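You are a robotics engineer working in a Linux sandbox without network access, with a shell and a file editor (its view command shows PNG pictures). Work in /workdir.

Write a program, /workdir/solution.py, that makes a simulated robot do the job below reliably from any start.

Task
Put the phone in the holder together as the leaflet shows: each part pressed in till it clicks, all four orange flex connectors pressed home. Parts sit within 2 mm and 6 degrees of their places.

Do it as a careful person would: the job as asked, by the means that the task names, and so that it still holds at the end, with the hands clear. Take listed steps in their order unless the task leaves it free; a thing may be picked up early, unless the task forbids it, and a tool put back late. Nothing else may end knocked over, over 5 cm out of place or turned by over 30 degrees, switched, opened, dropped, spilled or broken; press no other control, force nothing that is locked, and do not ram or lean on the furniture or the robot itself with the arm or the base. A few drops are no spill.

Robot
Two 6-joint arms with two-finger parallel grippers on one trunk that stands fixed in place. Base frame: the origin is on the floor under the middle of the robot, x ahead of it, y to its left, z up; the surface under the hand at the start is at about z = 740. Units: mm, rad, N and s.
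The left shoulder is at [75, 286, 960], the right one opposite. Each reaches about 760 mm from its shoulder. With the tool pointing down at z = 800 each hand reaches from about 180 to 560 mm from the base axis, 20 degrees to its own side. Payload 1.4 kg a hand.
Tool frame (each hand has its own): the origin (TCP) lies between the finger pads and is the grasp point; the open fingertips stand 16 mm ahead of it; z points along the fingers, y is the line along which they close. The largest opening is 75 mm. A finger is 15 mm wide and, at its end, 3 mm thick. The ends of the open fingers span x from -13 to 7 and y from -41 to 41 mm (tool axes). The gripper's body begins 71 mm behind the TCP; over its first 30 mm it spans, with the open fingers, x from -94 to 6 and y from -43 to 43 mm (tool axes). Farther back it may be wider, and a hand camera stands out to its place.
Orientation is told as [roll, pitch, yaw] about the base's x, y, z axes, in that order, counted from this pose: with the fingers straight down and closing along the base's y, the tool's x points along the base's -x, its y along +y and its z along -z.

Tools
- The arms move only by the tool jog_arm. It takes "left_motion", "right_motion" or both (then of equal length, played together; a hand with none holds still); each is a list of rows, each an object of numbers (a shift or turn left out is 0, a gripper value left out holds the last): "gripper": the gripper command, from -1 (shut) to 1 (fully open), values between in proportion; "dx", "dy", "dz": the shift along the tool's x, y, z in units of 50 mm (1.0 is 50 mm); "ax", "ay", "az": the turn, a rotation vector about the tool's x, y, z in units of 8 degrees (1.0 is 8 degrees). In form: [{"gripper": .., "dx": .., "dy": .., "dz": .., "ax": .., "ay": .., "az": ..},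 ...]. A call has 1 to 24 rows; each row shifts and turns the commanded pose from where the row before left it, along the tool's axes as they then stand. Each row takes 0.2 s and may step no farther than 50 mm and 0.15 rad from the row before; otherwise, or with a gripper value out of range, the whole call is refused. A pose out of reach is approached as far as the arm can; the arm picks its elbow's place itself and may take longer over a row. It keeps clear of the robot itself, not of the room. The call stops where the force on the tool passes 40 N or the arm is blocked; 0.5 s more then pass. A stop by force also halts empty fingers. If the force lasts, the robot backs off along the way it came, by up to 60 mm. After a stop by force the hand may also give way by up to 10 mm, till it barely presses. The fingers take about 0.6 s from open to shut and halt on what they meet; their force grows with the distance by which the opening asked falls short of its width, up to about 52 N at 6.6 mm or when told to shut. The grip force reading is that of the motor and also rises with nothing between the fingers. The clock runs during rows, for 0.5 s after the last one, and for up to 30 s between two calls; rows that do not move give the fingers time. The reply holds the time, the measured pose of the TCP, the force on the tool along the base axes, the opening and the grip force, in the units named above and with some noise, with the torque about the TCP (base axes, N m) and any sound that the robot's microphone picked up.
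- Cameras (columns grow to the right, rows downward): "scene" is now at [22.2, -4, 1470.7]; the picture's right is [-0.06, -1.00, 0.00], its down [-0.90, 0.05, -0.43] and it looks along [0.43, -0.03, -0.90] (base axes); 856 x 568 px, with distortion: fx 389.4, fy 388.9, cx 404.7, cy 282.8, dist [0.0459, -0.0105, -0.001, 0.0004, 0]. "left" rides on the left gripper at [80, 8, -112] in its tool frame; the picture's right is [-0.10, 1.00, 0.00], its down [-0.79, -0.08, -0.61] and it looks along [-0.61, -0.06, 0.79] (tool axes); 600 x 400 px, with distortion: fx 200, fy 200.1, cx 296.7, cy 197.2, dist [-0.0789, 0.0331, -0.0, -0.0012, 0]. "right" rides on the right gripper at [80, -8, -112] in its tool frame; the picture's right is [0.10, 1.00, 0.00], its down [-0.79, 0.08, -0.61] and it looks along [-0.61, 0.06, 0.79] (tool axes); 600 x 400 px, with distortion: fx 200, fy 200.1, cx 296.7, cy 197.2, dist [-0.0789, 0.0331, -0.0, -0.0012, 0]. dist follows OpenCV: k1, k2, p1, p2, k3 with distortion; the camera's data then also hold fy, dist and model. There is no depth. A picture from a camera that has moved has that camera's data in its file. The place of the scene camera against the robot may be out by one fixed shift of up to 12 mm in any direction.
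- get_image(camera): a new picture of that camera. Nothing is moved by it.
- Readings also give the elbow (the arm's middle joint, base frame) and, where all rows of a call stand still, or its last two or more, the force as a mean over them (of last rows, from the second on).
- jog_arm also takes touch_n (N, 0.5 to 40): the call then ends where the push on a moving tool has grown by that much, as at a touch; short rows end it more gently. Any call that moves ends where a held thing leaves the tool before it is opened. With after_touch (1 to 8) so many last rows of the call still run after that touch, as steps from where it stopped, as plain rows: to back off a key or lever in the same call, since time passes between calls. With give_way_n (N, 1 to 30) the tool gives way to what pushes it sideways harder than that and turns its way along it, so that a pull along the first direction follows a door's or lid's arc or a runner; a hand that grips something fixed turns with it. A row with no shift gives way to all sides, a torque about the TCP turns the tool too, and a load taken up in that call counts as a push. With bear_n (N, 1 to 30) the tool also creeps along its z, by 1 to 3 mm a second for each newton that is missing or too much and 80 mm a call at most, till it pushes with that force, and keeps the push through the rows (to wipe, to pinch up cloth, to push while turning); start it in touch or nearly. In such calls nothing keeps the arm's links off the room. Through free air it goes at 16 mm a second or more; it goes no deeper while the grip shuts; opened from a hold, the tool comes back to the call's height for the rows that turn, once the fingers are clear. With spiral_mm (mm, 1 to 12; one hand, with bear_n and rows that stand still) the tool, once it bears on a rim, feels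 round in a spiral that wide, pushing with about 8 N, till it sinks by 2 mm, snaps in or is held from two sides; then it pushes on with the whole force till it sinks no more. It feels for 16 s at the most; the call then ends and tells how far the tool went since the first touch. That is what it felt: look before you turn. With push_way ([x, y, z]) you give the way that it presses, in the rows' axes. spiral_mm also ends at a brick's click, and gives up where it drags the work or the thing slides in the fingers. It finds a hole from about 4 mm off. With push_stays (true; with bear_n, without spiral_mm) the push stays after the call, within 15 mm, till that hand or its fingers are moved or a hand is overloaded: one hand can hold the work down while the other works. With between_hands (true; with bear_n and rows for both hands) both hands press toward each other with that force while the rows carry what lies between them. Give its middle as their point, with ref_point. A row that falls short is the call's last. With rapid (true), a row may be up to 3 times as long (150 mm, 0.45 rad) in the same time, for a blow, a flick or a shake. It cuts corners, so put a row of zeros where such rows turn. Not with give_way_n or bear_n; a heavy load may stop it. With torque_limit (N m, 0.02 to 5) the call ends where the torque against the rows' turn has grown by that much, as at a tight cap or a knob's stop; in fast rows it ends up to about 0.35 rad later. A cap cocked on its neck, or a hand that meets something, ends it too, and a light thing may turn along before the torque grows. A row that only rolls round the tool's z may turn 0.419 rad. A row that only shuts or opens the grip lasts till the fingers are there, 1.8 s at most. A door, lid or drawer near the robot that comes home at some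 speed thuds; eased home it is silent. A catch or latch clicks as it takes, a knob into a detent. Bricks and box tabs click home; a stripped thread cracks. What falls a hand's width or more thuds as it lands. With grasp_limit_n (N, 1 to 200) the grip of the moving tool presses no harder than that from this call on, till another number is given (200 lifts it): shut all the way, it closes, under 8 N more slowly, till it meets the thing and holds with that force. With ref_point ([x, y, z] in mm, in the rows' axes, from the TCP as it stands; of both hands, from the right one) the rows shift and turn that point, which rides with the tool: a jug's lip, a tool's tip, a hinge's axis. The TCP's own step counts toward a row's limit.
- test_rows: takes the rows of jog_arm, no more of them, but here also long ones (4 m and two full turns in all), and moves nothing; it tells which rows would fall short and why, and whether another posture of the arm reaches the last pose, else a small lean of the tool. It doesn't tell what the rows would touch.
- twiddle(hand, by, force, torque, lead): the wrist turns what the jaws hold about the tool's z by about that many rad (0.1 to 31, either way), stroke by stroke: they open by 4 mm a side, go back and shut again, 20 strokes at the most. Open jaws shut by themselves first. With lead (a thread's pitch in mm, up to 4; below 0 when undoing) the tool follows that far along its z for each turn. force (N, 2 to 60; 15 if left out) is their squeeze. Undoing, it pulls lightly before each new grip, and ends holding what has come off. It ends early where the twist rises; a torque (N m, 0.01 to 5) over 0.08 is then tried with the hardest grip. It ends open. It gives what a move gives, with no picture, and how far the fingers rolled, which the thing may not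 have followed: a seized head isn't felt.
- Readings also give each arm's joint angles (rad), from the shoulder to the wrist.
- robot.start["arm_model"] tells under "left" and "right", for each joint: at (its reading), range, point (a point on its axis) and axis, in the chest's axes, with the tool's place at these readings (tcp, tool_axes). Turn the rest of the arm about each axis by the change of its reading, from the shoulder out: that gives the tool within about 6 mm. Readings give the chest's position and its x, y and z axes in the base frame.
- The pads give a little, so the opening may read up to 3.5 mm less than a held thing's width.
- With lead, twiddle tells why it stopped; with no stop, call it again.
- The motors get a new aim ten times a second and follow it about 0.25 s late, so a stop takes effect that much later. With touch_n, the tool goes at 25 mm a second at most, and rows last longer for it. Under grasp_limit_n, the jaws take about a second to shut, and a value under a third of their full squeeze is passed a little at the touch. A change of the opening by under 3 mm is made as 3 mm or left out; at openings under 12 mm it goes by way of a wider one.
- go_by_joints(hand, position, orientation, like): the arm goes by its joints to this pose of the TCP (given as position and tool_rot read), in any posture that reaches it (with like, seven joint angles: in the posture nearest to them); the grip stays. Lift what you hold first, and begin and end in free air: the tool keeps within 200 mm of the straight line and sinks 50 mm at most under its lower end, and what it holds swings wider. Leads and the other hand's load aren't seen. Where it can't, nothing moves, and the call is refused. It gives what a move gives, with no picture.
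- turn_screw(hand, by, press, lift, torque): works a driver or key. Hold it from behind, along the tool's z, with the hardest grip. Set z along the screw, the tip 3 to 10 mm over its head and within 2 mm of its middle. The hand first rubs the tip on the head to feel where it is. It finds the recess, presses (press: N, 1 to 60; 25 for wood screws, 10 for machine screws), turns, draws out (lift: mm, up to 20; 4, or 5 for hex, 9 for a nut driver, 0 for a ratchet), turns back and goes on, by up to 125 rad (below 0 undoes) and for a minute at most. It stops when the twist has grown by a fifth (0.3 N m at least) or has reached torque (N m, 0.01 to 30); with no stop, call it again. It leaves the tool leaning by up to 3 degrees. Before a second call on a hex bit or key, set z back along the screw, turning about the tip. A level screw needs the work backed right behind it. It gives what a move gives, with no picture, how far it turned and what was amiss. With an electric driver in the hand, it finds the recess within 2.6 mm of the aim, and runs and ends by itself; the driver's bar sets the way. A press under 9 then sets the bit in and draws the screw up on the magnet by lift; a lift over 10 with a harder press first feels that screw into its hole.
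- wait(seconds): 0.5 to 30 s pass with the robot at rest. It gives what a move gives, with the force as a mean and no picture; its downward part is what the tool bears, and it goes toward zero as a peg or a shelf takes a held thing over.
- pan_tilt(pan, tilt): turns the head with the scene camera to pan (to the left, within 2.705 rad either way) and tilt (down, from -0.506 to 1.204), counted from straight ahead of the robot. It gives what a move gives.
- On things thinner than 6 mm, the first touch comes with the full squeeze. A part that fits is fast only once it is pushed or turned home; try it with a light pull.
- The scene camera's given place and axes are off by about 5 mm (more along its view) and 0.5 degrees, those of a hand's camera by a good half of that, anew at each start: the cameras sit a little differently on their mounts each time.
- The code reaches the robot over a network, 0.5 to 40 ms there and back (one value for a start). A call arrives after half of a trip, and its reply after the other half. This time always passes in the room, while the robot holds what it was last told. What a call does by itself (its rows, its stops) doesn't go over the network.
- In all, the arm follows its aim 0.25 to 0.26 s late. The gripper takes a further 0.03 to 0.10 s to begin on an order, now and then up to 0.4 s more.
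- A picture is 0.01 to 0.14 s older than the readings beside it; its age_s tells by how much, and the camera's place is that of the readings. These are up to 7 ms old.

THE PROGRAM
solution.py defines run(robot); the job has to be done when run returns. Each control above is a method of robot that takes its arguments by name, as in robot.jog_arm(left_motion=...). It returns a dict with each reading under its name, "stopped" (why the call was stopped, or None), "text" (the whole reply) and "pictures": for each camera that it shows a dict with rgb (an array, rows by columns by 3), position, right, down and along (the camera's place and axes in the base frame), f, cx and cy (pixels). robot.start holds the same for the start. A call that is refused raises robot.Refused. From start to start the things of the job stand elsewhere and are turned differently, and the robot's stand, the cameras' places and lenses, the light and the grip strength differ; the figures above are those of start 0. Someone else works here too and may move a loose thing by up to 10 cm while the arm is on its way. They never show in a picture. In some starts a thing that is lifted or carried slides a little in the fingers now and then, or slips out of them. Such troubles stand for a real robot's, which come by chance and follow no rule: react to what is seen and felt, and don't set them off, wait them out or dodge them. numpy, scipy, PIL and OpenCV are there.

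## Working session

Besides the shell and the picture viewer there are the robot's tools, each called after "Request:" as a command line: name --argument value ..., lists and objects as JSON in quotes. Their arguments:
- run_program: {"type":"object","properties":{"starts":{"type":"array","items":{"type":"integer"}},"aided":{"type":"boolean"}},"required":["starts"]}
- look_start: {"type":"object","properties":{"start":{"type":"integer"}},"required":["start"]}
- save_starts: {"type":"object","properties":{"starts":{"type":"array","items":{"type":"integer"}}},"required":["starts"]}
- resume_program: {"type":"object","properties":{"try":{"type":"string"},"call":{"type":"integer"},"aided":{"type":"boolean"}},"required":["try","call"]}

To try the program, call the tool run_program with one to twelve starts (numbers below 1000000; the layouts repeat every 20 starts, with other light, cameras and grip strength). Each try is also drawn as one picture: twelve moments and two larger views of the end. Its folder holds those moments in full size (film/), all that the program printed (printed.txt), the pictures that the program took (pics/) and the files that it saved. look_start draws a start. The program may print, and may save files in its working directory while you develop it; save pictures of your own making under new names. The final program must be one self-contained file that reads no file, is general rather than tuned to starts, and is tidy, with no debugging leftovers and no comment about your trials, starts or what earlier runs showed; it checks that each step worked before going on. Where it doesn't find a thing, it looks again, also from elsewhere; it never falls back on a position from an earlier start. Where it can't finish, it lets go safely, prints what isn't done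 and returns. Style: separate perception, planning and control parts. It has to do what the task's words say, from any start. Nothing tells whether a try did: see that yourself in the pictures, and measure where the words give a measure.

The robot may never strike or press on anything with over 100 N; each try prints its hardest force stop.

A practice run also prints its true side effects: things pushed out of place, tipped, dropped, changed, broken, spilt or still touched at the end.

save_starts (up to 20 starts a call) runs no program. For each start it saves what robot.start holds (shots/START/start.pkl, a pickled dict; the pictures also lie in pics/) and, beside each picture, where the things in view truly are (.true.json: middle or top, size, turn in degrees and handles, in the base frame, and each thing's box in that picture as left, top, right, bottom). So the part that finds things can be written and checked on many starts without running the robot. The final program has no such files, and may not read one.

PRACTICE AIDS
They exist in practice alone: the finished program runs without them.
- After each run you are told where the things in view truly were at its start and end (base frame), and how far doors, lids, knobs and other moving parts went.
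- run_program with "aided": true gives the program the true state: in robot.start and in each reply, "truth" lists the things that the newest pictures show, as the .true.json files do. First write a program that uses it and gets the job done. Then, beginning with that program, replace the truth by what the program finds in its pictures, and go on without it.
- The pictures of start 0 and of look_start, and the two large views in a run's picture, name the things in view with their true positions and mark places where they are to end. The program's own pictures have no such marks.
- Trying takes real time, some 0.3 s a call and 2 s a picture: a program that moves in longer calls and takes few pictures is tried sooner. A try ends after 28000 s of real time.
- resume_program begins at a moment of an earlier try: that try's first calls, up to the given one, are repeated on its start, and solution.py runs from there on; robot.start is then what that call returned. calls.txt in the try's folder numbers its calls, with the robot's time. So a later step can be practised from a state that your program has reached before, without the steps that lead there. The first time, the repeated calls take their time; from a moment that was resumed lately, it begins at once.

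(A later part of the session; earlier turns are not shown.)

```bash
cd /workdir && cat src/d_arm* src/e_world*
```

```text
# ---------------------------------------------------------------------------
# Control: one arm
# ---------------------------------------------------------------------------

TOOL_DOWN = np.diag([-1.0, 1.0, -1.0])
TIP = 16.0
UP = np.array([0.0, 0.0, 1.0])
MOVING_JOINTS = [0, 1, 3, 4, 5, 6]
FRICTION = np.array([3.3, 3.3, 0.8, 7.5, 8.0, 6.5]) / 1000     # how far each joint trails its command
RUN_UP = np.array([9, 12, 8, -22, 20, 20]) / 1000              # a last stretch that takes up all play
RUN_UP_LENGTH = 7.5
BLOCKED = 13.0      # an upward force that is more than friction shows
ABOVE_ALL = 36.0    # no part of the work reaches this height


class Trouble(Exception):
    """A step did not go as planned."""


def tool_pose(tip, yaw=0.0, lean=0.0):
    """The tool with the middle of its fingertips at tip, turned by yaw, leaning ahead by lean."""
    axes = rotation((0, 0, yaw)) @ rotation((0, -lean, 0)) @ TOOL_DOWN
    return pose(np.asarray(tip, float) - TIP * axes[:, 2], axes)


def tip_of(tool):
    return apply(tool, (0, 0, TIP))


def shifted(transform, shift):
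    return pose(shift) @ transform


def raised(transform, height):
    return shifted(transform, height * UP)


class Kinematics:
    """The arm's chain of joints, as the robot describes it, in the base frame."""

    def __init__(self, model, chest):
        self.zero = np.array(model["at"], float)[MOVING_JOINTS]
        self.limits = np.array(model["range"], float)[MOVING_JOINTS].T
        self.points = apply(chest, model["point"])[MOVING_JOINTS]
        self.axes = np.array([unit(chest[:3, :3] @ model["axis"][k]) for k in MOVING_JOINTS])
        u, _, v = np.linalg.svd(np.array(model["tool_axes"], float).T)
        self.tool = chest @ pose(model["tcp"], u @ v)

    def forward(self, joints):
        """The tool's pose and its Jacobian."""
        turn, shift, axes, points = np.eye(3), np.zeros(3), np.empty((6, 3)), np.empty((6, 3))
        for k, angle in enumerate(joints - self.zero):
            axes[k], points[k] = turn @ self.axes[k], turn @ self.points[k] + shift
            turn = turn @ rotation(self.axes[k] * angle)
            shift = points[k] - turn @ self.points[k]
        tool = pose(shift, turn) @ self.tool
        return tool, np.vstack([np.cross(axes, tool[:3, 3] - points).T, axes.T])

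    def solve(self, goal, joints, forward=None):
        """Joint angles near the given ones that reach goal, and by how much they miss it."""
        before = math.inf
        for _ in range(40):
            tool, jacobian = (forward or self.forward)(joints)
            miss = twist_between(tool, goal) * LEVER
            distance = np.linalg.norm(miss)
            if distance < 0.005 or abs(before - distance) < 0.01 * distance:
                break
            before, jacobian = distance, jacobian * LEVER[:, None]
            step = np.linalg.solve(jacobian.T @ jacobian + 9 * np.eye(6), jacobian.T @ miss)
            joints = np.clip(joints + step / max(1.0, np.abs(step).max() / 0.5), *self.limits)
        return joints, distance


class Calibration:
    """Where the tool truly is in the workplace at given joint readings; learnt from each look.

    A Kalman filter over the joints' play, offsets, sag and scale, the pose of the arm's
    foot, and a shift of the tool.
    """

    SPREAD = np.r_[[0.003] * 6, [0.04] * 6, [0.04] * 6, [0.015] * 6, [25] * 3, [0.02] * 3, [1.5] * 3]
    MIDDLE = np.array([0.4, 0.7, 1.7, 0.7, 1.57, 0.4])

    def __init__(self, kinematics, workplace):
        self.kinematics, self.to_workplace = kinematics, inverse(workplace)
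        self.state, self.covariance = np.zeros(len(self.SPREAD)), np.diag(self.SPREAD ** 2)
        self.last_joints = self.MIDDLE

    def _terms(self, joints):
        """For each joint, the factors of its play, offset, sag and scale."""
        tool, jacobian = self.kinematics.forward(joints)
        to_weight = tool[:3, :3] @ (-30, 0, -130)
        load = (jacobian[2] + jacobian[3] * to_weight[1] - jacobian[4] * to_weight[0]) / 300
        return np.array([np.exp(-np.abs(joints - self.last_joints) / 0.15), np.ones(6), load, joints - self.MIDDLE])

    def forward(self, joints):
        """The tool's true pose and its Jacobian, in the workplace frame."""
        errors = (self._terms(joints) * self.state[:24].reshape(4, 6)).sum(0)
        tool, jacobian = self.kinematics.forward(joints + errors)
        foot = pose(self.state[24:27], rotation(self.state[27:30])) @ self.to_workplace
        return foot @ tool @ pose(self.state[30:]), (foot[:3, :3] @ jacobian.reshape(2, 3, 6)).reshape(6, 6)

    def expect(self, joints, mount):
        """The camera's expected pose, the covariance of that, and its slope by the state."""
        kept = np.r_[self._terms(joints)[0], np.ones(27)]
        self.state, self.last_joints = self.state * kept, joints
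        self.covariance = self.covariance * np.outer(kept, kept) + np.diag((1 - kept ** 2) * self.SPREAD ** 2)
        self.covariance[:6, :6] += np.eye(6) * 0.001 ** 2
        tool, jacobian = self.forward(joints)
        camera = tool @ mount
        by_joint = jacobian_at(jacobian, camera[:3, 3] - tool[:3, 3])
        by_foot = jacobian_at(np.eye(6), camera[:3, 3] - self.state[24:27])
        by_tool = np.vstack([tool[:3, :3], np.zeros((3, 3))])
        slope = np.hstack([by_joint * factors for factors in self._terms(joints)] + [by_foot, by_tool])
        return camera, slope @ self.covariance @ slope.T, slope

    def learn(self, slope, surprise, noise):
        gain = self.covariance @ slope.T @ np.linalg.inv(slope @ self.covariance @ slope.T + noise)
        self.state = self.state + gain @ surprise
        self.covariance = self.covariance - gain @ slope @ self.covariance
        self.covariance = (self.covariance + self.covariance.T) / 2


def jacobian_at(jacobian, offset):
    """The Jacobian of a point that rides at this offset from the one it was given for."""
    return np.vstack([jacobian[:3] + np.cross(jacobian[3:].T, offset).T, jacobian[3:]])


def gripper_row(opening):
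    return {"gripper": float(np.clip(opening / 37.5 - 1, -1, 1))}


class Arm:
    """Moves one arm by true poses in the workplace frame."""

    def __init__(self, robot, side):
        self.robot, self.side, self.sign = robot, side, 1 if side == "left" else -1
        start = robot.start
        chest = pose(start["chest position"], np.array(start["chest axes"], float).T)
        self.kinematics = Kinematics(start["arm_model"][side], chest)
        self.calibration = Calibration(self.kinematics, pose((0, 0, TABLE)))
        self.take_reading(start)
        self.command = self.joints
        self.sag = np.zeros(6)      # how far the joints hang behind their command, friction aside
        self.mount = self.given_mount = inverse(self.read_pose) @ camera_of(start["pictures"][side])
        self.blur = 0.8
        self.sounds, self.way_out, self.due = [], [], []

    def take_reading(self, reply):
        axes = Rotation.from_euler("xyz", reply[self.side + "_tool_rot"]).as_matrix() @ TOOL_DOWN
        self.read_pose = pose(reply[self.side + "_position"], axes)
        guess = np.array(reply[self.side + "_joint angles"], float)[MOVING_JOINTS]
        self.joints = self.kinematics.solve(self.read_pose, guess)[0]
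        self.opening = float(reply[self.side + "_gripper_width"])
        self.force = np.array(reply[self.side + "_force"], float)

    @property
    def tool(self):
        return self.calibration.forward(self.joints)[0]

    def joints_for(self, goal, near=None):
        return self.kinematics.solve(goal, self.joints if near is None else near, self.calibration.forward)

    def joints_along(self, goals, stride):
        """Joint angles, a row apart: the way out if one is due, then through these poses.

        The fingertips go straight; the hand turns as it would if each joint moved evenly.
        """
        path, self.due = [self.joints] + self.due, []
        for goal in goals:
            first = path[-1]
            start = self.calibration.forward(first)[0]
            twist = twist_between(start, goal)
            last = self.joints_for(goal, first if np.linalg.norm(twist * LEVER) < 60 else Calibration.MIDDLE)[0]
            count = max(1, math.ceil(max(np.linalg.norm(twist[:3]) / stride, np.abs(last - first).max() / 0.16)))
            for share in np.arange(1, count) / count:
                joints = first + share * (last - first)
                tool, tip = self.calibration.forward(joints)[0], tip_of(start) + share * (tip_of(goal) - tip_of(start))
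                path.append(self.joints_for(shifted(tool, tip - tip_of(tool)), joints)[0])
            path.append(last)
        return path[1:]

    def rows_through(self, path):
        """Rows that take the commanded pose through these joint angles in turn."""
        rows, here = [], self.kinematics.forward(self.command)[0]
        for joints in path:
            start, there = here, self.kinematics.forward(joints)[0]
            twist = twist_between(start, there)
            count = max(1, math.ceil(max(np.linalg.norm(twist[:3]) / 49, np.linalg.norm(twist[3:]) / 0.148)))
            for k in range(count):
                before, here = here, nudged(start, twist * (k + 1) / count)
                step = inverse(before) @ here
                values = np.r_[step[:3, 3] / 50, np.degrees(rotation_vector(step[:3, :3])) / 8]
                rows.append(dict(zip(("dx", "dy", "dz", "ax", "ay", "az"), map(float, values))))
        return rows

    def play(self, rows, **options):
        for first in range(0, len(rows), 24):
            reply = self.robot.jog_arm(**{self.side + "_motion": rows[first:first + 24]}, **options)
            self.take_reading(reply)
            if reply.get("heard"):
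                self.sounds.append(reply["heard"])
            if reply["stopped"]:
                self.command = self.joints
                raise Trouble(f"the {self.side} arm stopped: {reply['stopped']}")

    def run(self, path, rest=1, opening=None):
        """Lead the joints through these angles; a new opening is made once the hand is up."""
        led = [joints + self.sag for joints in path]
        rows = self.rows_through(led) + [{}] * rest
        if opening is not None:
            heights = [tip_of(self.calibration.forward(joints)[0])[2] for joints in [self.joints] + path]
            up = int(np.argmax(np.array(heights) >= min(max(heights) - 1, ABOVE_ALL)))
            first = min(len(self.rows_through(led[:up])) + (up > 0), len(rows) - 1)
            rows[first] = {**rows[first], **gripper_row(opening)}
        self.play(rows)
        self.command = led[-1]

    def with_friction(self, path):
        """The path with each joint led by its friction, the way that it is then moving."""
        led, before, lead = [], self.joints, np.zeros(6)
        for joints in path:
            lead = np.clip(lead + 5 * (joints - before), -FRICTION, FRICTION)
            led.append(joints + lead)
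            before = joints
        return led

    def move(self, *goals, stride=40.0, **options):
        """Go straight through poses."""
        self.run(self.with_friction(self.joints_along(goals, stride)), **options)

    def approach(self, goal, via=(), tolerance=math.inf, tries=6, stride=40.0, **options):
        """Come down on goal through free air, all joints ending in the same direction each time.

        The sag is learnt from each attempt.  Returns the fingertips' error.
        """
        *path, last = self.joints_along([*via, raised(goal, RUN_UP_LENGTH)], stride)
        joints, miss = self.joints_for(goal, last)
        if miss > 0.5:
            raise Trouble(f"the {self.side} arm cannot reach {tip_of(goal).round()}")
        jacobian = jacobian_at(self.calibration.forward(joints)[1], TIP * goal[:3, 2])[:3]
        run_up = RUN_UP + np.linalg.pinv(jacobian) @ (-RUN_UP_LENGTH * UP - jacobian @ RUN_UP)
        lead, path = FRICTION * np.sign(RUN_UP), self.with_friction(path)
        self.way_out = [joints - run_up * share for share in (0.3, 1)]
        for attempt in range(tries):
            self.run(path + [joints + lead - run_up * share for share in (1, 1, 2 / 3, 1 / 3, 0)], **options)
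            error = tip_of(self.tool) - tip_of(goal)
            if self.force[2] > BLOCKED and error[2] > 0.5:
                raise Trouble(f"the {self.side} hand has come down on something")
            if self.force[2] < BLOCKED:
                self.sag = self.sag + (joints - self.joints) * (0.9 if np.linalg.norm(error) > 2 else 0.5)
            else:
                self.sag = self.sag - 0.25 * run_up
            if np.linalg.norm(error * (1, 1, 0.7)) < tolerance * (1 + 0.25 * max(0, attempt - 2)):
                break
            path = self.with_friction(self.way_out)
        return error

    def leave(self):
        """Begin the next motion by going back the way that the last approach came."""
        self.due = self.way_out

    def urge(self, shifts):
        """Carry the command through these shifts, whatever the fingers rest on."""
        here, to_base = self.kinematics.forward(self.command)[0], self.calibration.to_workplace[:3, :3].T
        self.run([self.kinematics.solve(shifted(here, to_base @ shift), self.command)[0] - self.sag
                  for shift in shifts], rest=0)

    def push_on(self, depth):
        self.urge(np.linspace(0, -depth * UP, math.ceil(depth / 2.5) + 1)[1:])

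    def rock(self, reach):
        """Lead the pressing fingers a little to all sides and back."""
        self.urge(reach * np.array([(share * x, share * y, 0) for x, y in ((1, 0), (0, 1))
                                    for share in (0.5, 1, 0.3, -0.4, -1, -0.5, 0)]))

    def grip(self, opening, **options):
        self.play([gripper_row(opening)], **options)

    def holds(self, width):
        return abs(self.opening - width) < 2.5
# ---------------------------------------------------------------------------
# Perception: the workplace as known so far
# ---------------------------------------------------------------------------

USABLE_ROWS = 224
FLAT = np.eye(6)[[0, 1, 5]]


class Part:
    """A loose part.  Its pose is that of the middle of its underside, None while unknown."""

    def __init__(self, name, base, seat, turns):
        self.name, self.base, self.seat_on_base, self.turns = name, base, pose(seat), turns
        self.mesh, self.round = Mesh(SHAPES[name]), name in ROUND
        high = self.mesh.quads.max((0, 1))
        self.size = high * (2, 2, 1)
        self.flank = SHAPES[name][0][-1 if len(SHAPES[name][0]) == 4 else 6]
        self.box = np.array([(x, y, z) for x, y in corners(*high[:2]) for z in (0, high[2])])
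        x, y, turn = POSTS[name]
        self.post = flat_pose(x, y, POST, math.radians(turn))
        self.post_outline = apply(self.post, 0.7 * self.box[::2])[:, :2]
        grid = np.array(list(itertools.product(np.linspace(-1, 1, 21), repeat=2)))
        grid = grid[np.linalg.norm(grid, axis=1) < (1.01 if self.round else 2)]
        self.underside = np.c_[grid * high[:2], np.zeros(len(grid))]
        self.pose, self.views, self.last_seen = None, [], None
        self.surveyed = self.done = False

    @property
    def seat(self):
        return self.base.pose @ self.seat_on_base if self.base else self.seat_on_base

    @property
    def over_seat(self):
        return np.linalg.norm((self.pose - self.seat)[:3, 3]) < 4


class Connector:
    """A flap that swings about the x axis of its hinge and lies along +y when home."""

    def __init__(self, name, base, hinge, width, angle):
        self.name, self.base, self.hinge_on_base, self.angle = name, base, flat_pose(*hinge), angle
        self.width, self.done = width, False
        self.mesh = Mesh([block("orange", 0, FLAP_LENGTH / 2, width, FLAP_LENGTH, 0.3, 0.6),
                          block("tan", 0, FLAP_LENGTH - 2.1, width, 4.2, 0.6, 0.8),
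                          block("black", 0, PLUG_AT, width - 2, 1.4, -0.8, 0.3)])

    @property
    def hinge(self):
        return self.base.pose @ self.hinge_on_base if self.base else self.hinge_on_base

    def body(self, base_pose=np.eye(4)):
        return Body(self.mesh, base_pose @ self.hinge_on_base @ pose(axes=rotation((self.angle, 0, 0))))


class World:
    """The fixed things, the parts and the connectors."""

    def __init__(self):
        self.parts = {}
        for name, base, seat, turns in STEPS:
            self.parts[name] = Part(name, self.parts.get(base), seat, turns)
        posts = [("post", part.post_outline, MAT, POST) for part in self.parts.values()]
        self.fixed = Body(Mesh(HOLDER + MATS + GRID + posts), pose())
        self.connectors = {name: Connector(name, self.parts.get(base), *rest) for name, base, *rest in CONNECTORS}

    def bodies_of(self, part, at):
        return [Body(part.mesh, at)] + [flap.body(at) for flap in self.connectors.values() if flap.base is part]

    def bodies(self, without=None):
        bodies = [self.fixed] + [flap.body() for flap in self.connectors.values() if flap.base is None]
        for part in self.parts.values():
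            if part.pose is not None and part is not without:
                bodies += self.bodies_of(part, part.pose)
        return bodies


class Relief:
    """The height of everything known, on a grid over the workplace."""

    SCALE, CORNER, SIZE = 2.0, np.array([-260.0, -440.0]), (1760, 920)

    def __init__(self, bodies):
        quads = np.concatenate([apply(body.pose, body.mesh.quads[body.mesh.normals @ body.pose[2, :3] > 1e-6])
                                for body in bodies])
        tops, outlines = quads[:, :, 2].max(1), np.int32((quads[:, :, :2] - self.CORNER) * self.SCALE * 16)
        self.heights = {0: np.zeros(self.SIZE, np.float32)}
        for k in np.argsort(tops):
            cv2.fillConvexPoly(self.heights[0], outlines[k], float(tops[k]), cv2.LINE_8, 4)

    def under(self, points, margin=0):
        """The greatest height within margin of each point."""
        if margin not in self.heights:
            size = 2 * round(margin * self.SCALE) + 1
            round_patch = cv2.getStructuringElement(cv2.MORPH_ELLIPSE, (size, size))
            self.heights[margin] = cv2.dilate(self.heights[0], round_patch)
        cells = np.rint((points[..., :2] - self.CORNER) * self.SCALE).astype(int)
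        return self.heights[margin][cells[..., 1].clip(0, self.SIZE[0] - 1), cells[..., 0].clip(0, self.SIZE[1] - 1)]

    def rise_needed(self, points, margin=1.0):
        """How far the points must go up to be clear of everything."""
        return float((self.under(points, margin) - points[:, 2]).max())


def snapshot(arm):
    """A view from the hand's camera, at the pose that the arm's calibration expects."""
    picture = arm.robot.get_image(camera=arm.side)["pictures"][arm.side]
    arm.read_pose = camera_of(picture) @ inverse(arm.given_mount)
    arm.joints = arm.kinematics.solve(arm.read_pose, arm.joints)[0]
    view = View(*straighten(picture, USABLE_ROWS, arm.blur), arm.tool @ arm.mount,
                finger_faces(arm.opening or -SHUT_OVERLAP, arm.mount))
    view.opening = arm.opening or -SHUT_OVERLAP
    return view


def locate_camera(arm, world, view, held=()):
    """Find the true pose of a view's camera, and teach it to the arm.

    held lists point sets, in tool axes, of what rides with the hand.
    """
    fingers = view.fingers
    view.fingers = fingers + [("finger", apply(inverse(arm.mount), points)) for points in held]
    expected, doubt, slope = arm.calibration.expect(arm.joints, arm.mount)
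    view.camera = expected
    rough = np.sqrt(np.diag(doubt)[:3].max()) > 4
    information = track(view, world.bodies(), 4 * doubt, (8, 4, 2, 1) if rough else (4, 2, 1))
    noise = 2 * np.linalg.inv(information + np.diag(LEVER ** 2) * 1e-4) + np.diag((0.03 / LEVER) ** 2)
    view.fingers, view.surprise = fingers, twist_between(expected, view.camera)
    arm.calibration.learn(slope, view.surprise, noise)


def fit_mount(arm, views, bodies):
    """Find how the camera sits on the hand, and its blur, from the fingers in these views."""
    window = (176, 152, 424, 212)
    for soften, rounds in ((3.0, 4), (1.2, 3), (0.0, 5)):
        def residuals(twist):
            for view in views:
                view.fingers = finger_faces(view.opening, nudged(arm.given_mount, twist))
                yield view.seen(window, soften), view.drawn(window, bodies, soften=soften)[0], crop(view.valid, window), 5 + 2 * soften
        twist = fit(lambda twist: list(residuals(twist)), twist_between(arm.given_mount, arm.mount),
                    (0.4 + soften / 3) / LEVER, np.r_[[2.5] * 3, [0.004] * 3], rounds, np.zeros(6))[0]
        remount(arm, nudged(arm.given_mount, twist))

    def misfit(blur):
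        for view in views:
            view.lens.blur = blur
        return sum((compare(*pair)[0] ** 2).sum() for pair in residuals(twist))
    arm.blur = min(np.arange(0.4, 2.0, 0.1), key=misfit)


def remount(arm, mount):
    """Take a better pose of the camera on the hand, keeping what was learnt of the camera."""
    arm.calibration.state[30:] += arm.mount[:3, 3] - mount[:3, 3]
    arm.mount = mount


def fit_part(world, part, start, views, basis=FLAT, spread=(2, 2, 0.1), softenings=(1.5, 0.0)):
    """A part's pose fitted to views, from start on, along the twists in basis (its own axes)."""
    others = world.bodies(part)
    if part.round:
        basis, spread = basis[basis[:, 5] == 0], np.array(spread)[basis[:, 5] == 0]
    reach = np.linalg.norm(part.size) / 2
    steps = 0.3 / (np.linalg.norm(basis[:, :3], axis=1) + reach * np.linalg.norm(basis[:, 3:], axis=1))
    values = np.zeros(len(basis))

    def posed(values):
        return start @ nudged(pose(), values @ basis)

    for soften in softenings:
        frames = []
        for view in views:
            window = view.window(apply(posed(values), part.box), 6 + 2 * soften)
            if window:
                frames.append((view, window, view.seen(window, soften)))

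        def residuals(values):
            return [(seen, view.drawn(window, others, world.bodies_of(part, posed(values)), soften)[0],
                     crop(view.valid, window), 4 + 2 * soften) for view, window, seen in frames]
        values = fit(residuals, values, steps * (1 + soften), spread, 5, np.zeros(len(basis)))[0]
    return posed(values)
```

```bash
cd /workdir && cat src/f_find* src/g_plan*
```

```text
# ---------------------------------------------------------------------------
# Perception: finding the workplace and the parts
# ---------------------------------------------------------------------------

SHADE = 0.3             # how much it counts where a picture is only darker than its drawing
CONVINCING = 0.45       # the share of a difference that a part must explain to be found there
PRESENT = 0.3           # the same for a part where it is expected
LEANING = 0.06          # a part tilted by more than this does not lie level
RIDE_UP = 0.7           # shutting fingers lift a part a little
UNDERLAY = Body(Mesh([block("mat", 0, 0, 200, 200, -1, -1)]), pose())

Sighting = namedtuple("Sighting", "gain part view point yaw")


def from_above(bodies, marked, half, scale, yaw=0.0):
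    """Top view of bodies turned by yaw: x along its rows and y along its columns, scale mm a pixel."""
    lens = Lens(5000 / scale, half[::-1], (2 * half[1] + 1, 2 * half[0] + 1), 0)
    camera = flat_pose(0, 0, 5000, -yaw) @ pose(axes=np.array([[0, 1, 0], [1, 0, 0], [0, 0, -1.0]]))
    return draw(lens, camera, (0, 0, *lens.size), bodies, marked)


def flattened(view, layers, region, scale, height):
    """Layers of a view as they lie on a level plane, and the points of that plane."""
    x0, x1, y0, y1 = region
    points = np.dstack(np.meshgrid(np.arange(x0, x1, scale), np.arange(y0, y1, scale), [height], indexing="ij"))
    pixels = np.float32(view.pixels(points).clip(-9, 9999))
    sigma = 0.4 * scale * view.lens.f / (view.camera[2, 3] - height)
    return [cv2.remap(smooth(layer, sigma), pixels, None, cv2.INTER_LINEAR) for layer in layers], points


def find_workplace(world, picture):
    """The workplace frame in the robot's base frame, from a scene picture; None if it is not seen."""
    view, scale = View(*straighten(picture), camera_of(picture)), 4.0
    (image,), points = flattened(view, [view.image], (-50, 1000, -800, 800), scale, TABLE + MAT)

    def match(yaw):
        template = tones(from_above([world.fixed], [], (40, 86), scale, yaw)[..., :3])
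        _, score, _, (column, row) = cv2.minMaxLoc(cv2.matchTemplate(tones(image), template, cv2.TM_CCOEFF_NORMED))
        return score, yaw, points[row + 40, column + 86]

    rough = max(map(match, np.radians(np.arange(-40, 41, 4))), key=lambda found: found[0])[1]
    score, yaw, point = max(map(match, rough + np.radians(np.arange(-2, 2.1, 0.5))), key=lambda found: found[0])
    return flat_pose(*point[:2], TABLE, yaw) if score > 0.4 else None


def even_out(view, bodies):
    """Give the view a copy of its picture without shade and colour cast, and its usable pixels."""
    usable = view.clear_of_fingers(2) * view.over(*WORKPLACE)
    drawing = smooth(draw(view.lens, view.camera, view.whole, bodies, overlay=view.fingers)[..., :3], view.lens.blur)
    ratio = np.log((np.maximum(smooth(view.image, 0.8), 0) + 4) / (drawing + 4))
    hue = ratio - ratio.mean(2, keepdims=True)
    hue -= np.median(hue[usable > 0], 0) if usable.any() else 0
    plain = cv2.erode(usable * np.exp(-(hue ** 2).sum(2) / 0.03), np.ones((3, 3), np.uint8))[..., None]
    sums = sum(share * smooth(np.dstack([ratio * plain, plain]), span) for span, share in ((7, 1), (25, 0.1)))
    light = np.exp(sums[..., :3] / (sums[..., 3:] + 1e-9))
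    view.even, view.usable = tones(view.image / light), usable


def mismatch(seen, drawn, shade=1.0):
    """Squared difference of two pictures; with shade below 1 it counts less where seen is darker."""
    difference = seen - drawn
    darker = np.minimum(difference.mean(2), 0)
    return (difference ** 2).sum(2) - 3 * (1 - shade) * darker ** 2


def top_views(part, scale, blur):
    """A part seen from above in all its turns: for each, the turn, its tones and its cover."""
    radius, period = np.linalg.norm(part.size[:2]) / 2, 2 * math.pi / part.turns
    half = math.ceil(radius / scale) + 1
    count = 1 if part.round else math.ceil(period / min(0.4, 2 * scale / radius))
    for yaw in np.linspace(0, period, count, endpoint=False):
        top = smooth(from_above([UNDERLAY], [Body(part.mesh, pose())], (half, half), scale, yaw), blur)
        yield yaw, tones(top[..., :3]), top[..., 3] / 255


def sightings(view, bodies, parts, region, most=3):
    """For each of these parts, the places of a region that it would explain best in a view."""
    strange = mismatch(view.even, view.drawn(view.whole, bodies)[0], SHADE)
    found = []
    for part in parts:
        scale = max(0.9, np.linalg.norm(part.size[:2]) / 26)
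        (image, change, weight), points = flattened(view, [view.even, strange, view.usable], region, scale, 9.0)
        weight *= (np.linalg.norm(points - view.camera[:3, 3], axis=2) < 330) * scale ** 2
        yaws, tops, covers = zip(*top_views(part, scale, 0.4 + 0.9 * view.lens.blur / scale))
        plain, half = tops[0][0, 0], len(tops[0]) // 2
        change = np.minimum(change, 1.3 * mismatch(tops[0], plain).max())
        layers = np.dstack([2 * (image - plain), change - mismatch(image, plain), -np.ones_like(weight)])
        shape = [fft.next_fast_len(count + 2 * half, True) for count in weight.shape]
        spectra, gains = fft.rfft2(np.moveaxis(layers, 2, 0) * weight, shape), []
        for top, cover in zip(tops, covers):
            kernels = np.moveaxis(np.dstack([top - plain, np.ones_like(cover), mismatch(top, plain)]), 2, 0) * cover
            gain = fft.irfft2((spectra * fft.rfft2(kernels[:, ::-1, ::-1], shape)).sum(0), shape)
            gains.append(gain[half:half + weight.shape[0], half:half + weight.shape[1]])
        best, turns = np.max(gains, 0), np.argmax(gains, 0)
        for _ in range(most):
            _, gain, _, (column, row) = cv2.minMaxLoc(best)
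            if gain > 1000:
                found.append(Sighting(gain, part, view, points[row, column], yaws[turns[row, column]]))
            cv2.circle(best, (column, row), half, 0, -1)
    return found


def evidence(world, part, at, views):
    """How much a part at this pose explains in the views: the gain, and its share of all there is."""
    others, before, after = world.bodies(part), 0.0, 0.0
    for view in views:
        window = view.window(apply(at, part.box), 4)
        if window:
            seen, usable = crop(view.even, window), crop(view.usable, window)
            drawn, cover = view.drawn(window, others, world.bodies_of(part, at))
            near = usable * (smooth(cover, 1.5) > 0.05)
            glint = ((seen - drawn).mean(2) * cover * usable).sum() / ((cover ** 2 * usable).sum() + 1)
            drawn += (np.clip(glint, -30, 40) * cover)[..., None]
            before += (near * mismatch(seen, view.drawn(window, others)[0], SHADE)).sum()
            after += (near * mismatch(seen, drawn, 1 - (1 - SHADE) * (1 - cover))).sum()
    return before - after, (before - after) / (before + 10000)


def resting(relief, part, at):
    """The pose in which a part comes to rest when it is let down from this one."""
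    level, points = flat_pose(*at[:2, 3], 0, yaw_of(at)), apply(at, part.underside)
    heights = relief.under(points)
    if np.ptp(heights) < 0.1:
        return raised(level, heights.max())
    arms = np.c_[np.ones(len(points)), points[:, :2] - level[:2, 3]]
    height, along, across = optimize.linprog([1, 0, 0], -arms, -heights, bounds=[(0, None), (-1, 1), (-1, 1)]).x
    return nudged(level, np.r_[0, 0, height, unit((across, -along, 0)) * math.atan(math.hypot(along, across))])


def can_rest(relief, part, at):
    """Whether the part would stay at this pose or at one very near it."""
    rests = (resting(relief, part, shifted(at, (x, y, 0))) for x, y in [(0, 0)] + corners(0.7, 0.7))
    return any(abs(rest[2, 3] - at[2, 3]) < 1.2 and rest[:3, 2] @ at[:3, 2] > 0.97 for rest in rests)


def ways_to_lie(relief, part, eye, point, yaw):
    """The poses, level or leaning, in which a part may lie whose top is seen at point from eye."""
    def seen_at(height):
        spot = eye + (point - eye) * (height + part.flank - eye[2]) / (point[2] - eye[2])
        return flat_pose(*spot[:2], height, yaw)

    ways = {}
    for height in np.arange(0.0, 27.0):
        rest = resting(relief, part, seen_at(height))
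        leaning = tilt_of(rest) > LEANING
        miss = abs(rest[2, 3] - height)
        if miss < 2.5:
            key = "leaning" if leaning else round(rest[2, 3] / 2.5)
            ways[key] = min(ways.get(key, (9,)), (miss, height, rest if leaning else seen_at(rest[2, 3])))
    for height in (MAT, POST):
        if (np.abs(relief.under(apply(seen_at(height), part.underside)) - height) < 0.1).mean() > 0.4:
            ways.setdefault(round(height / 2.5), (0, height, seen_at(height)))
    return [way[2] for way in ways.values()]


def refined(world, part, relief, at, views):
    """A part's pose fitted to the views in its own plane; if it leans, that follows its supports."""
    at = fit_part(world, part, at, views, FLAT, (2, 2, 0.2))
    if tilt_of(at) > LEANING and part.size[:2].min() > 12:
        return fit_part(world, part, at, views, np.eye(6), (2, 2, 1.5, 0.12, 0.12, 0.2))
    for _ in range(2 * (tilt_of(at) > LEANING)):
        rest = resting(relief, part, at)
        if tilt_of(rest) > LEANING:
            at = fit_part(world, part, rest, views, FLAT, (2, 2, 0.2), (0.0,))
    return at


def settle(world, part, relief, views, eye, point, yaw):
    """The pose that explains the views best for a part seen at point, and its share of evidence."""
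    best = (0.0, None, 0.0)
    for way in ways_to_lie(relief, part, eye, point, yaw):
        at = refined(world, part, relief, way, views)
        gain, share = evidence(world, part, at, views)
        best = max(best, (gain * (1 if can_rest(relief, part, at) else 0.85), at, share), key=lambda choice: choice[0])
    return best[1:]


def find_parts(world, parts, views, region):
    """Look for these parts in the views; the large and the clear ones are taken first."""
    for limit in (40, 0, 0):
        missing = [part for part in parts if part.pose is None and part.size[:2].sum() > limit]
        if not missing:
            continue
        bodies, found = world.bodies(), []
        relief = Relief(bodies)
        for sighting in sorted((s for view in views for s in sightings(view, bodies, missing, region)),
                               key=lambda s: -s.gain):
            _, part, view, point, yaw = sighting
            taken = any((np.abs(apply(inverse(other.pose), view.on_plane(view.pixels(point), other.pose)))[:2]
                         < other.size[:2] / 2 + 2).all() for other in found)
            if part.pose is None and not taken:
                at, share = settle(world, part, relief, views, view.camera[:3, 3], point, yaw)
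                if share > CONVINCING:
                    part.pose, part.views = at, list(views)
                    found.append(part)


def confirm(world, part, view):
    """Find a part anew in a close view, near where it is thought to be; else its place is unknown."""
    top, relief = apply(part.pose, (0, 0, part.flank)), Relief(world.bodies(part))
    views = part.views[-3:] + [view]
    at = None if part.over_seat else settle(world, part, relief, views, view.camera[:3, 3], top, yaw_of(part.pose))[0]
    at = fit_part(world, part, part.pose if at is None else at, [view], FLAT, (1.0, 1.0, 0.03), (0.0,))
    part.pose, part.views = (at, views) if evidence(world, part, at, [view])[1] > PRESENT else (None, [])


def in_hand(world, part, tool, hold, view):
    """A held part's pose in the tool frame, as a view shows it between the fingers."""
    across = hold[1, :3] * (1, 1, 0)
    basis = np.array([np.r_[np.cross(across, UP), 0, 0, 0], np.r_[UP, 0, 0, 0], np.r_[0, 0, 0, across]])
    at = fit_part(world, part, raised(tool @ hold, RIDE_UP), [view], basis, (0.45, 0.5, 0.06))
    return pose((inverse(tool) @ at)[:3, 3], hold[:3, :3])


def keep_track(world, view, target):
    """Forget the loose parts that a view shows to be gone, and look in it for those not known."""
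    loose = [part for part in world.parts.values() if not part.done]
    for part in loose:
        if part is not target and part.pose is not None and in_plain_sight(view, part):
            if evidence(world, part, part.pose, [view])[1] < 0:
                part.pose, part.views = None, []
    side = math.copysign(1, view.camera[1, 3])
    find_parts(world, [part for part in loose if part.pose is None and part.surveyed], [view], mat_region(side))


def in_plain_sight(view, part):
    columns, rows = np.int32(view.pixels(apply(part.pose, part.box))).T
    inside = ((columns >= 0) & (columns < view.lens.size[0]) & (rows >= 0) & (rows < view.lens.size[1])).all()
    near = np.linalg.norm(part.pose[:3, 3] - view.camera[:3, 3]) < 240
    return inside and near and view.usable[rows, columns].all()


def mat_region(side):
    return (-185, 115, 108, 365) if side > 0 else (-185, 115, -365, -108)


def flap_angle(world, flap, view):
    """How far a connector stands open in a view."""
    sweep = [(x, y, z) for x in (-flap.width / 2, flap.width / 2) for y in (-7, FLAP_LENGTH) for z in (0, FLAP_LENGTH)]
    window = view.window(apply(flap.hinge, sweep), 4)

    def misfit(angle):
        flap.angle = angle
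        drawn = view.drawn(window, world.bodies())[0]
        return (compare(view.seen(window), drawn, crop(view.valid, window), 6)[0] ** 2).sum()
    return min(np.arange(0, 2.3, 0.15), key=misfit)
# ---------------------------------------------------------------------------
# Planning
# ---------------------------------------------------------------------------

LEANS = (0.0, 0.15, 0.3, 0.45, 0.6, -0.15, -0.3, -0.45, -0.6)
CLEARANCES = ((9, 2.5, 0), (6, 2.5, 0.6), (6, 1.5, 1.6), (4, 1, 3))    # room in the jaws, room round them, cost
CATCH = 1.2           # a part rests this far above its seat till it is pressed
SEAT_SHIFT, SEAT_TURN = 1.6, 0.08       # how well a part must lie to be pressed
FINGER_GAP = 1.0      # the least room under a part or a finger when letting go
OTHER_WAY_ROUND = 3.0   # the cost of seating a part in another turn than the nearest
RELAY_COST = 5.0        # the cost of putting a part down to grip it anew
MAT_END, LEAFLET_SLOPE = 90.0, 0.65     # the hand keeps off the leaflet, which stands behind the mats
HAND_CORNERS = np.array([(x, y, z) for x, z in ((-94, -71), (-60, -40), (-4.5, 16), (95, -95), (6, 16))
                         for y in (-45, 45)], float)

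Grasp = namedtuple("Grasp", "hold width opening cost")
Transfer = namedtuple("Transfer", "arm grasp target cost")


@functools.lru_cache(maxsize=None)
def finger_points(narrow, wide):
    """Points on the undersides of both fingers between two openings (tool axes)."""
    profile = np.array([(6, -9.6, 7.7), (6, TIP, 2.6), (-4.5, TIP, 2.6), (-18.9, 1.8, 6), (-30, -11, 9)])
    points = []
    for start, end in zip(profile, profile[1:]):
        for x, z, thickness in np.linspace(start, end, 9):
            for y in np.linspace(narrow / 2, wide / 2 + thickness, math.ceil((wide - narrow) / 2 + thickness)):
                points += [(x, y, z), (x, -y, z)]
    return np.array(points)


def release_opening(width):
    return max(width + 4, 13.0)


def strain(arm, tool):
    """A cost for bringing the arm to this pose; infinite where it cannot or must not go."""
    hand = apply(tool, HAND_CORNERS)
    if (hand[:, 0] > MAT_END + LEAFLET_SLOPE * hand[:, 2]).any():
        return math.inf
    joints, miss = arm.joints_for(tool, Calibration.MIDDLE)
    room = np.minimum(joints - arm.kinematics.limits[0], arm.kinematics.limits[1] - joints)
    if miss > 0.1 or room.min() < 0.08 or joints[2] < 0.6:
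        return math.inf
    return 4 * max(0.0, 0.95 - joints[2]) + 4 * max(0.0, 0.25 - room.min()) + 0.5 * max(0.0, joints[0] - 0.7)


def grasp_frame(part, turn, lean, slide, height):
    """The tool's pose in a part's frame: pads centred slide ahead, lowest corner at height."""
    axes = rotation((0, 0, turn)) @ rotation((0, -lean, 0)) @ TOOL_DOWN
    corner = np.array([6.0 if lean >= 0 else -4.5, 0, TIP])
    wedge = min(10.5, (part.flank - max(height, 0)) / max(math.tan(abs(lean)), 1e-3))
    ahead = slide - math.copysign(0.47 * wedge, lean)
    return pose((ahead * math.cos(turn), ahead * math.sin(turn), height) - axes @ corner, axes)


def grasps(part, at, relief):
    """The ways to grip a part that lies at this pose without touching anything else."""
    for turn in np.linspace(0, 2 * math.pi, 12 if part.round else 4, endpoint=False):
        along, width = part.size[:2] if abs(math.cos(turn)) > 0.5 else part.size[1::-1]
        reach, wanted = 0.0 if part.round else along / 2, min(part.flank - 2.4, 1.5)
        for lean, share in itertools.product(LEANS if width < 65 else (), (0, -0.3, 0.3, -0.6, 0.6)):
            if share and (not reach or abs(share) * reach > 8):
                continue
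            tool = at @ grasp_frame(part, turn, lean, share * reach, wanted)
            for room, margin, tightness in CLEARANCES:
                opening = max(width + room, 13.0)
                rise = max(0.0, relief.rise_needed(apply(tool, finger_points(width, opening)), margin)) / at[2, 2]
                if wanted + rise <= max(part.flank - 1.8, 0.01):
                    hold = inverse(grasp_frame(part, turn, lean, share * reach, wanted + rise))
                    cost = (2.5 * abs(lean) + 0.5 * (lean < 0) + 1.2 * abs(share) + tightness
                            + 6 * abs(tool[2, 1]) + 3 * max(0.0, 0.85 + tool[2, 2]))
                    yield Grasp(hold, width, opening, cost)
                    break


def release_pose(target, hold, width, relief):
    """The tool's pose for letting go over target, and how far the part then drops."""
    tool = target @ inverse(hold)
    drop = max(0.0, relief.rise_needed(apply(tool, finger_points(width, release_opening(width)))))
    return raised(tool, drop + FINGER_GAP), drop


def best_transfer(arms, at, options, targets, relief, favoured=None, bound=math.inf):
    """The cheapest way to take a part from at to one of the targets [(pose, cost)], or None."""
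    candidates = []
    for grasp, (target, extra) in itertools.product(options, targets):
        release, drop = release_pose(target, grasp.hold, grasp.width, relief)
        turned = abs(yaw_of(release @ pose(axes=TOOL_DOWN)))
        if turned < 2.6:
            cost = grasp.cost + extra + 0.5 * drop + 0.5 * turned
            candidates += [(cost + 0.6 * (arm is not favoured), arm, grasp, target, release) for arm in arms]
    best, known = None, {}
    for cost, arm, grasp, target, release in sorted(candidates, key=lambda candidate: candidate[0]):
        if cost >= bound:
            break
        for tool in (at @ inverse(grasp.hold), release):
            key = (arm.side, tool[:3, :3].round(2).tobytes(), tool is release, target[:2, 3].tobytes())
            if cost < bound:
                cost += known[key] if key in known else known.setdefault(key, strain(arm, tool))
        if cost < bound:
            best, bound = Transfer(arm, grasp, target, cost), cost
    return best


def seat_targets(part, at):
    """The poses from which the part can be pressed home; the least turn from at costs nothing."""
    period, seat = 2 * math.pi / part.turns, raised(part.seat, CATCH)
    nearest = round(wrapped(yaw_of(at) - yaw_of(seat)) / period)
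    return [(seat @ flat_pose(0, 0, 0, (nearest + k) * period), OTHER_WAY_ROUND * (k > 0)) for k in range(part.turns)]


def off_seat(part):
    """How far a part lies off its seat, as a share of what is allowed before pressing."""
    off = inverse(part.seat) @ part.pose
    return max(np.linalg.norm(off[:2, 3]) / SEAT_SHIFT, abs(wrapped(yaw_of(off), 2 * math.pi / part.turns)) / SEAT_TURN)


def resting_places(world, part):
    """Free places where the part can be put down between two grips."""
    relief = Relief(world.bodies(part))
    radius = np.linalg.norm(part.size[:2]) / 2
    if part.flank < 1.5:
        spots = [(*other.post[:3, 3], 0.0) for other in world.parts.values()
                 if min(other.size[:2]) > 0.65 * min(part.size[:2])]
        radius += 4
    else:
        spots = [(x, y, 0.0, 0.0) for x in (-72 - radius, -110 - radius) for y in (0, -60, 60)]
        radius += 10
    disc_points = np.array([(r * math.cos(a), r * math.sin(a), 0) for r in np.linspace(0, radius, 12)
                            for a in np.linspace(0, 2 * math.pi, 60)])
    return [flat_pose(*spot) for spot in spots if relief.rise_needed(disc_points + spot[:3], 3) < 0.1]


def plan_transfer(world, arms, part, favoured):
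    """How to bring a part to its seat, or else to a place from which it can be brought there."""
    relief = Relief(world.bodies(part))
    options = list(grasps(part, part.pose, relief))
    doubt = 2 * RELAY_COST * (tilt_of(part.pose) > 0.17)
    targets = [(target, cost + doubt) for target, cost in seat_targets(part, part.pose)]
    best = best_transfer(arms, part.pose, options, targets, relief, favoured)
    if best and best.cost < RELAY_COST + 2:
        return best, relief
    for place in resting_places(world, part):
        for turn in (0.0, 0.6, -0.6, 1.57, -1.57):
            rest = place @ flat_pose(0, 0, 0, turn)
            bound = (best.cost if best else math.inf) - RELAY_COST
            first = best_transfer(arms, part.pose, options, [(raised(rest, 0.3), 0.0)], relief, favoured, bound)
            if first:
                second = best_transfer(arms, rest, list(grasps(part, rest, relief)), seat_targets(part, rest),
                                       relief, first.arm, bound - first.cost)
                if second:
                    best = first._replace(cost=first.cost + second.cost + RELAY_COST)
                    break
    if best is None:
        raise Trouble(f"no way was found to grip the {part.name} and bring it to its seat")
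    return best, relief


def pressing_pose(spot, yaw, lean):
    """The tool with the lowest part of its shut fingers on spot."""
    contact = 0.75 if lean == 0 else 5.5 if lean > 0 else -4.0
    return tool_pose(spot, yaw, lean) @ pose((-contact, 0, 0))


def plan_press(arms, spot, relief, favoured, yaws=(0.0, 0.5, -0.5, 1.57, -1.57)):
    """The arm and the pose with which to press on spot."""
    best = (math.inf, None, None)
    for arm, yaw, lean in itertools.product(arms, yaws, LEANS):
        tool = pressing_pose(spot, yaw, lean)
        cost = 3.5 * abs(lean) + 0.5 * (lean != 0) + 0.5 * (lean < 0) + 0.2 * abs(yaw)
        cost += 0.3 * np.linalg.norm(twist_between(arm.tool, tool)[3:]) if arm is favoured else 0.9
        cost += 3 * max(0.0, relief.rise_needed(apply(tool, finger_points(-SHUT_OVERLAP, -SHUT_OVERLAP))))
        if cost < best[0]:
            cost += strain(arm, tool)
            if cost < best[0]:
                best = (cost, arm, tool)
    if best[1] is None:
        raise Trouble(f"no hand can press at {np.round(spot)}")
    return best[1:]


def viewpoint(arms, spot, favoured, close=False):
    """The arm and the pose from which a hand's camera looks steeply down on spot (x, y, z).

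    Leaning the hand ahead brings its camera down for a close look.
    """
    height, leans, sight = (38.0, (0.6, 0.45, 0.3), -0.75) if close else (47.0, LEANS[:4], -0.385)
    best = (math.inf, None, None)
    for arm, yaw, lean in itertools.product(arms, (0.0, 0.8, -0.8, 1.57, -1.57), leans):
        tool = tool_pose((0, 0, height), yaw, lean)
        camera = tool @ arm.mount
        ray = camera[:3, :3] @ (0, sight, 1)
        tool = shifted(tool, spot - camera[:3, 3] - ray * (spot[2] - camera[2, 3]) / ray[2])
        cost = 4 * abs(lean - leans[0]) + 0.4 * abs(yaw) + 0.6 * (arm is not favoured)
        if cost < best[0]:
            best = min(best, (cost + strain(arm, tool), arm, tool), key=lambda choice: choice[0])
    if best[1] is None:
        raise Trouble(f"no hand can look at {np.round(spot)}")
    return best[1:]


def nearest_reachable(arm, spots, height):
    """The tool's pose over the first of these spots that the arm reaches with ease."""
    poses = [(tool_pose((*spot, height), lean=lean), 0.3 * k + 6 * lean)
             for k, spot in enumerate(spots) for lean in LEANS[:3]]
    return min(poses, key=lambda choice: choice[1] + strain(arm, choice[0]))[0]
```

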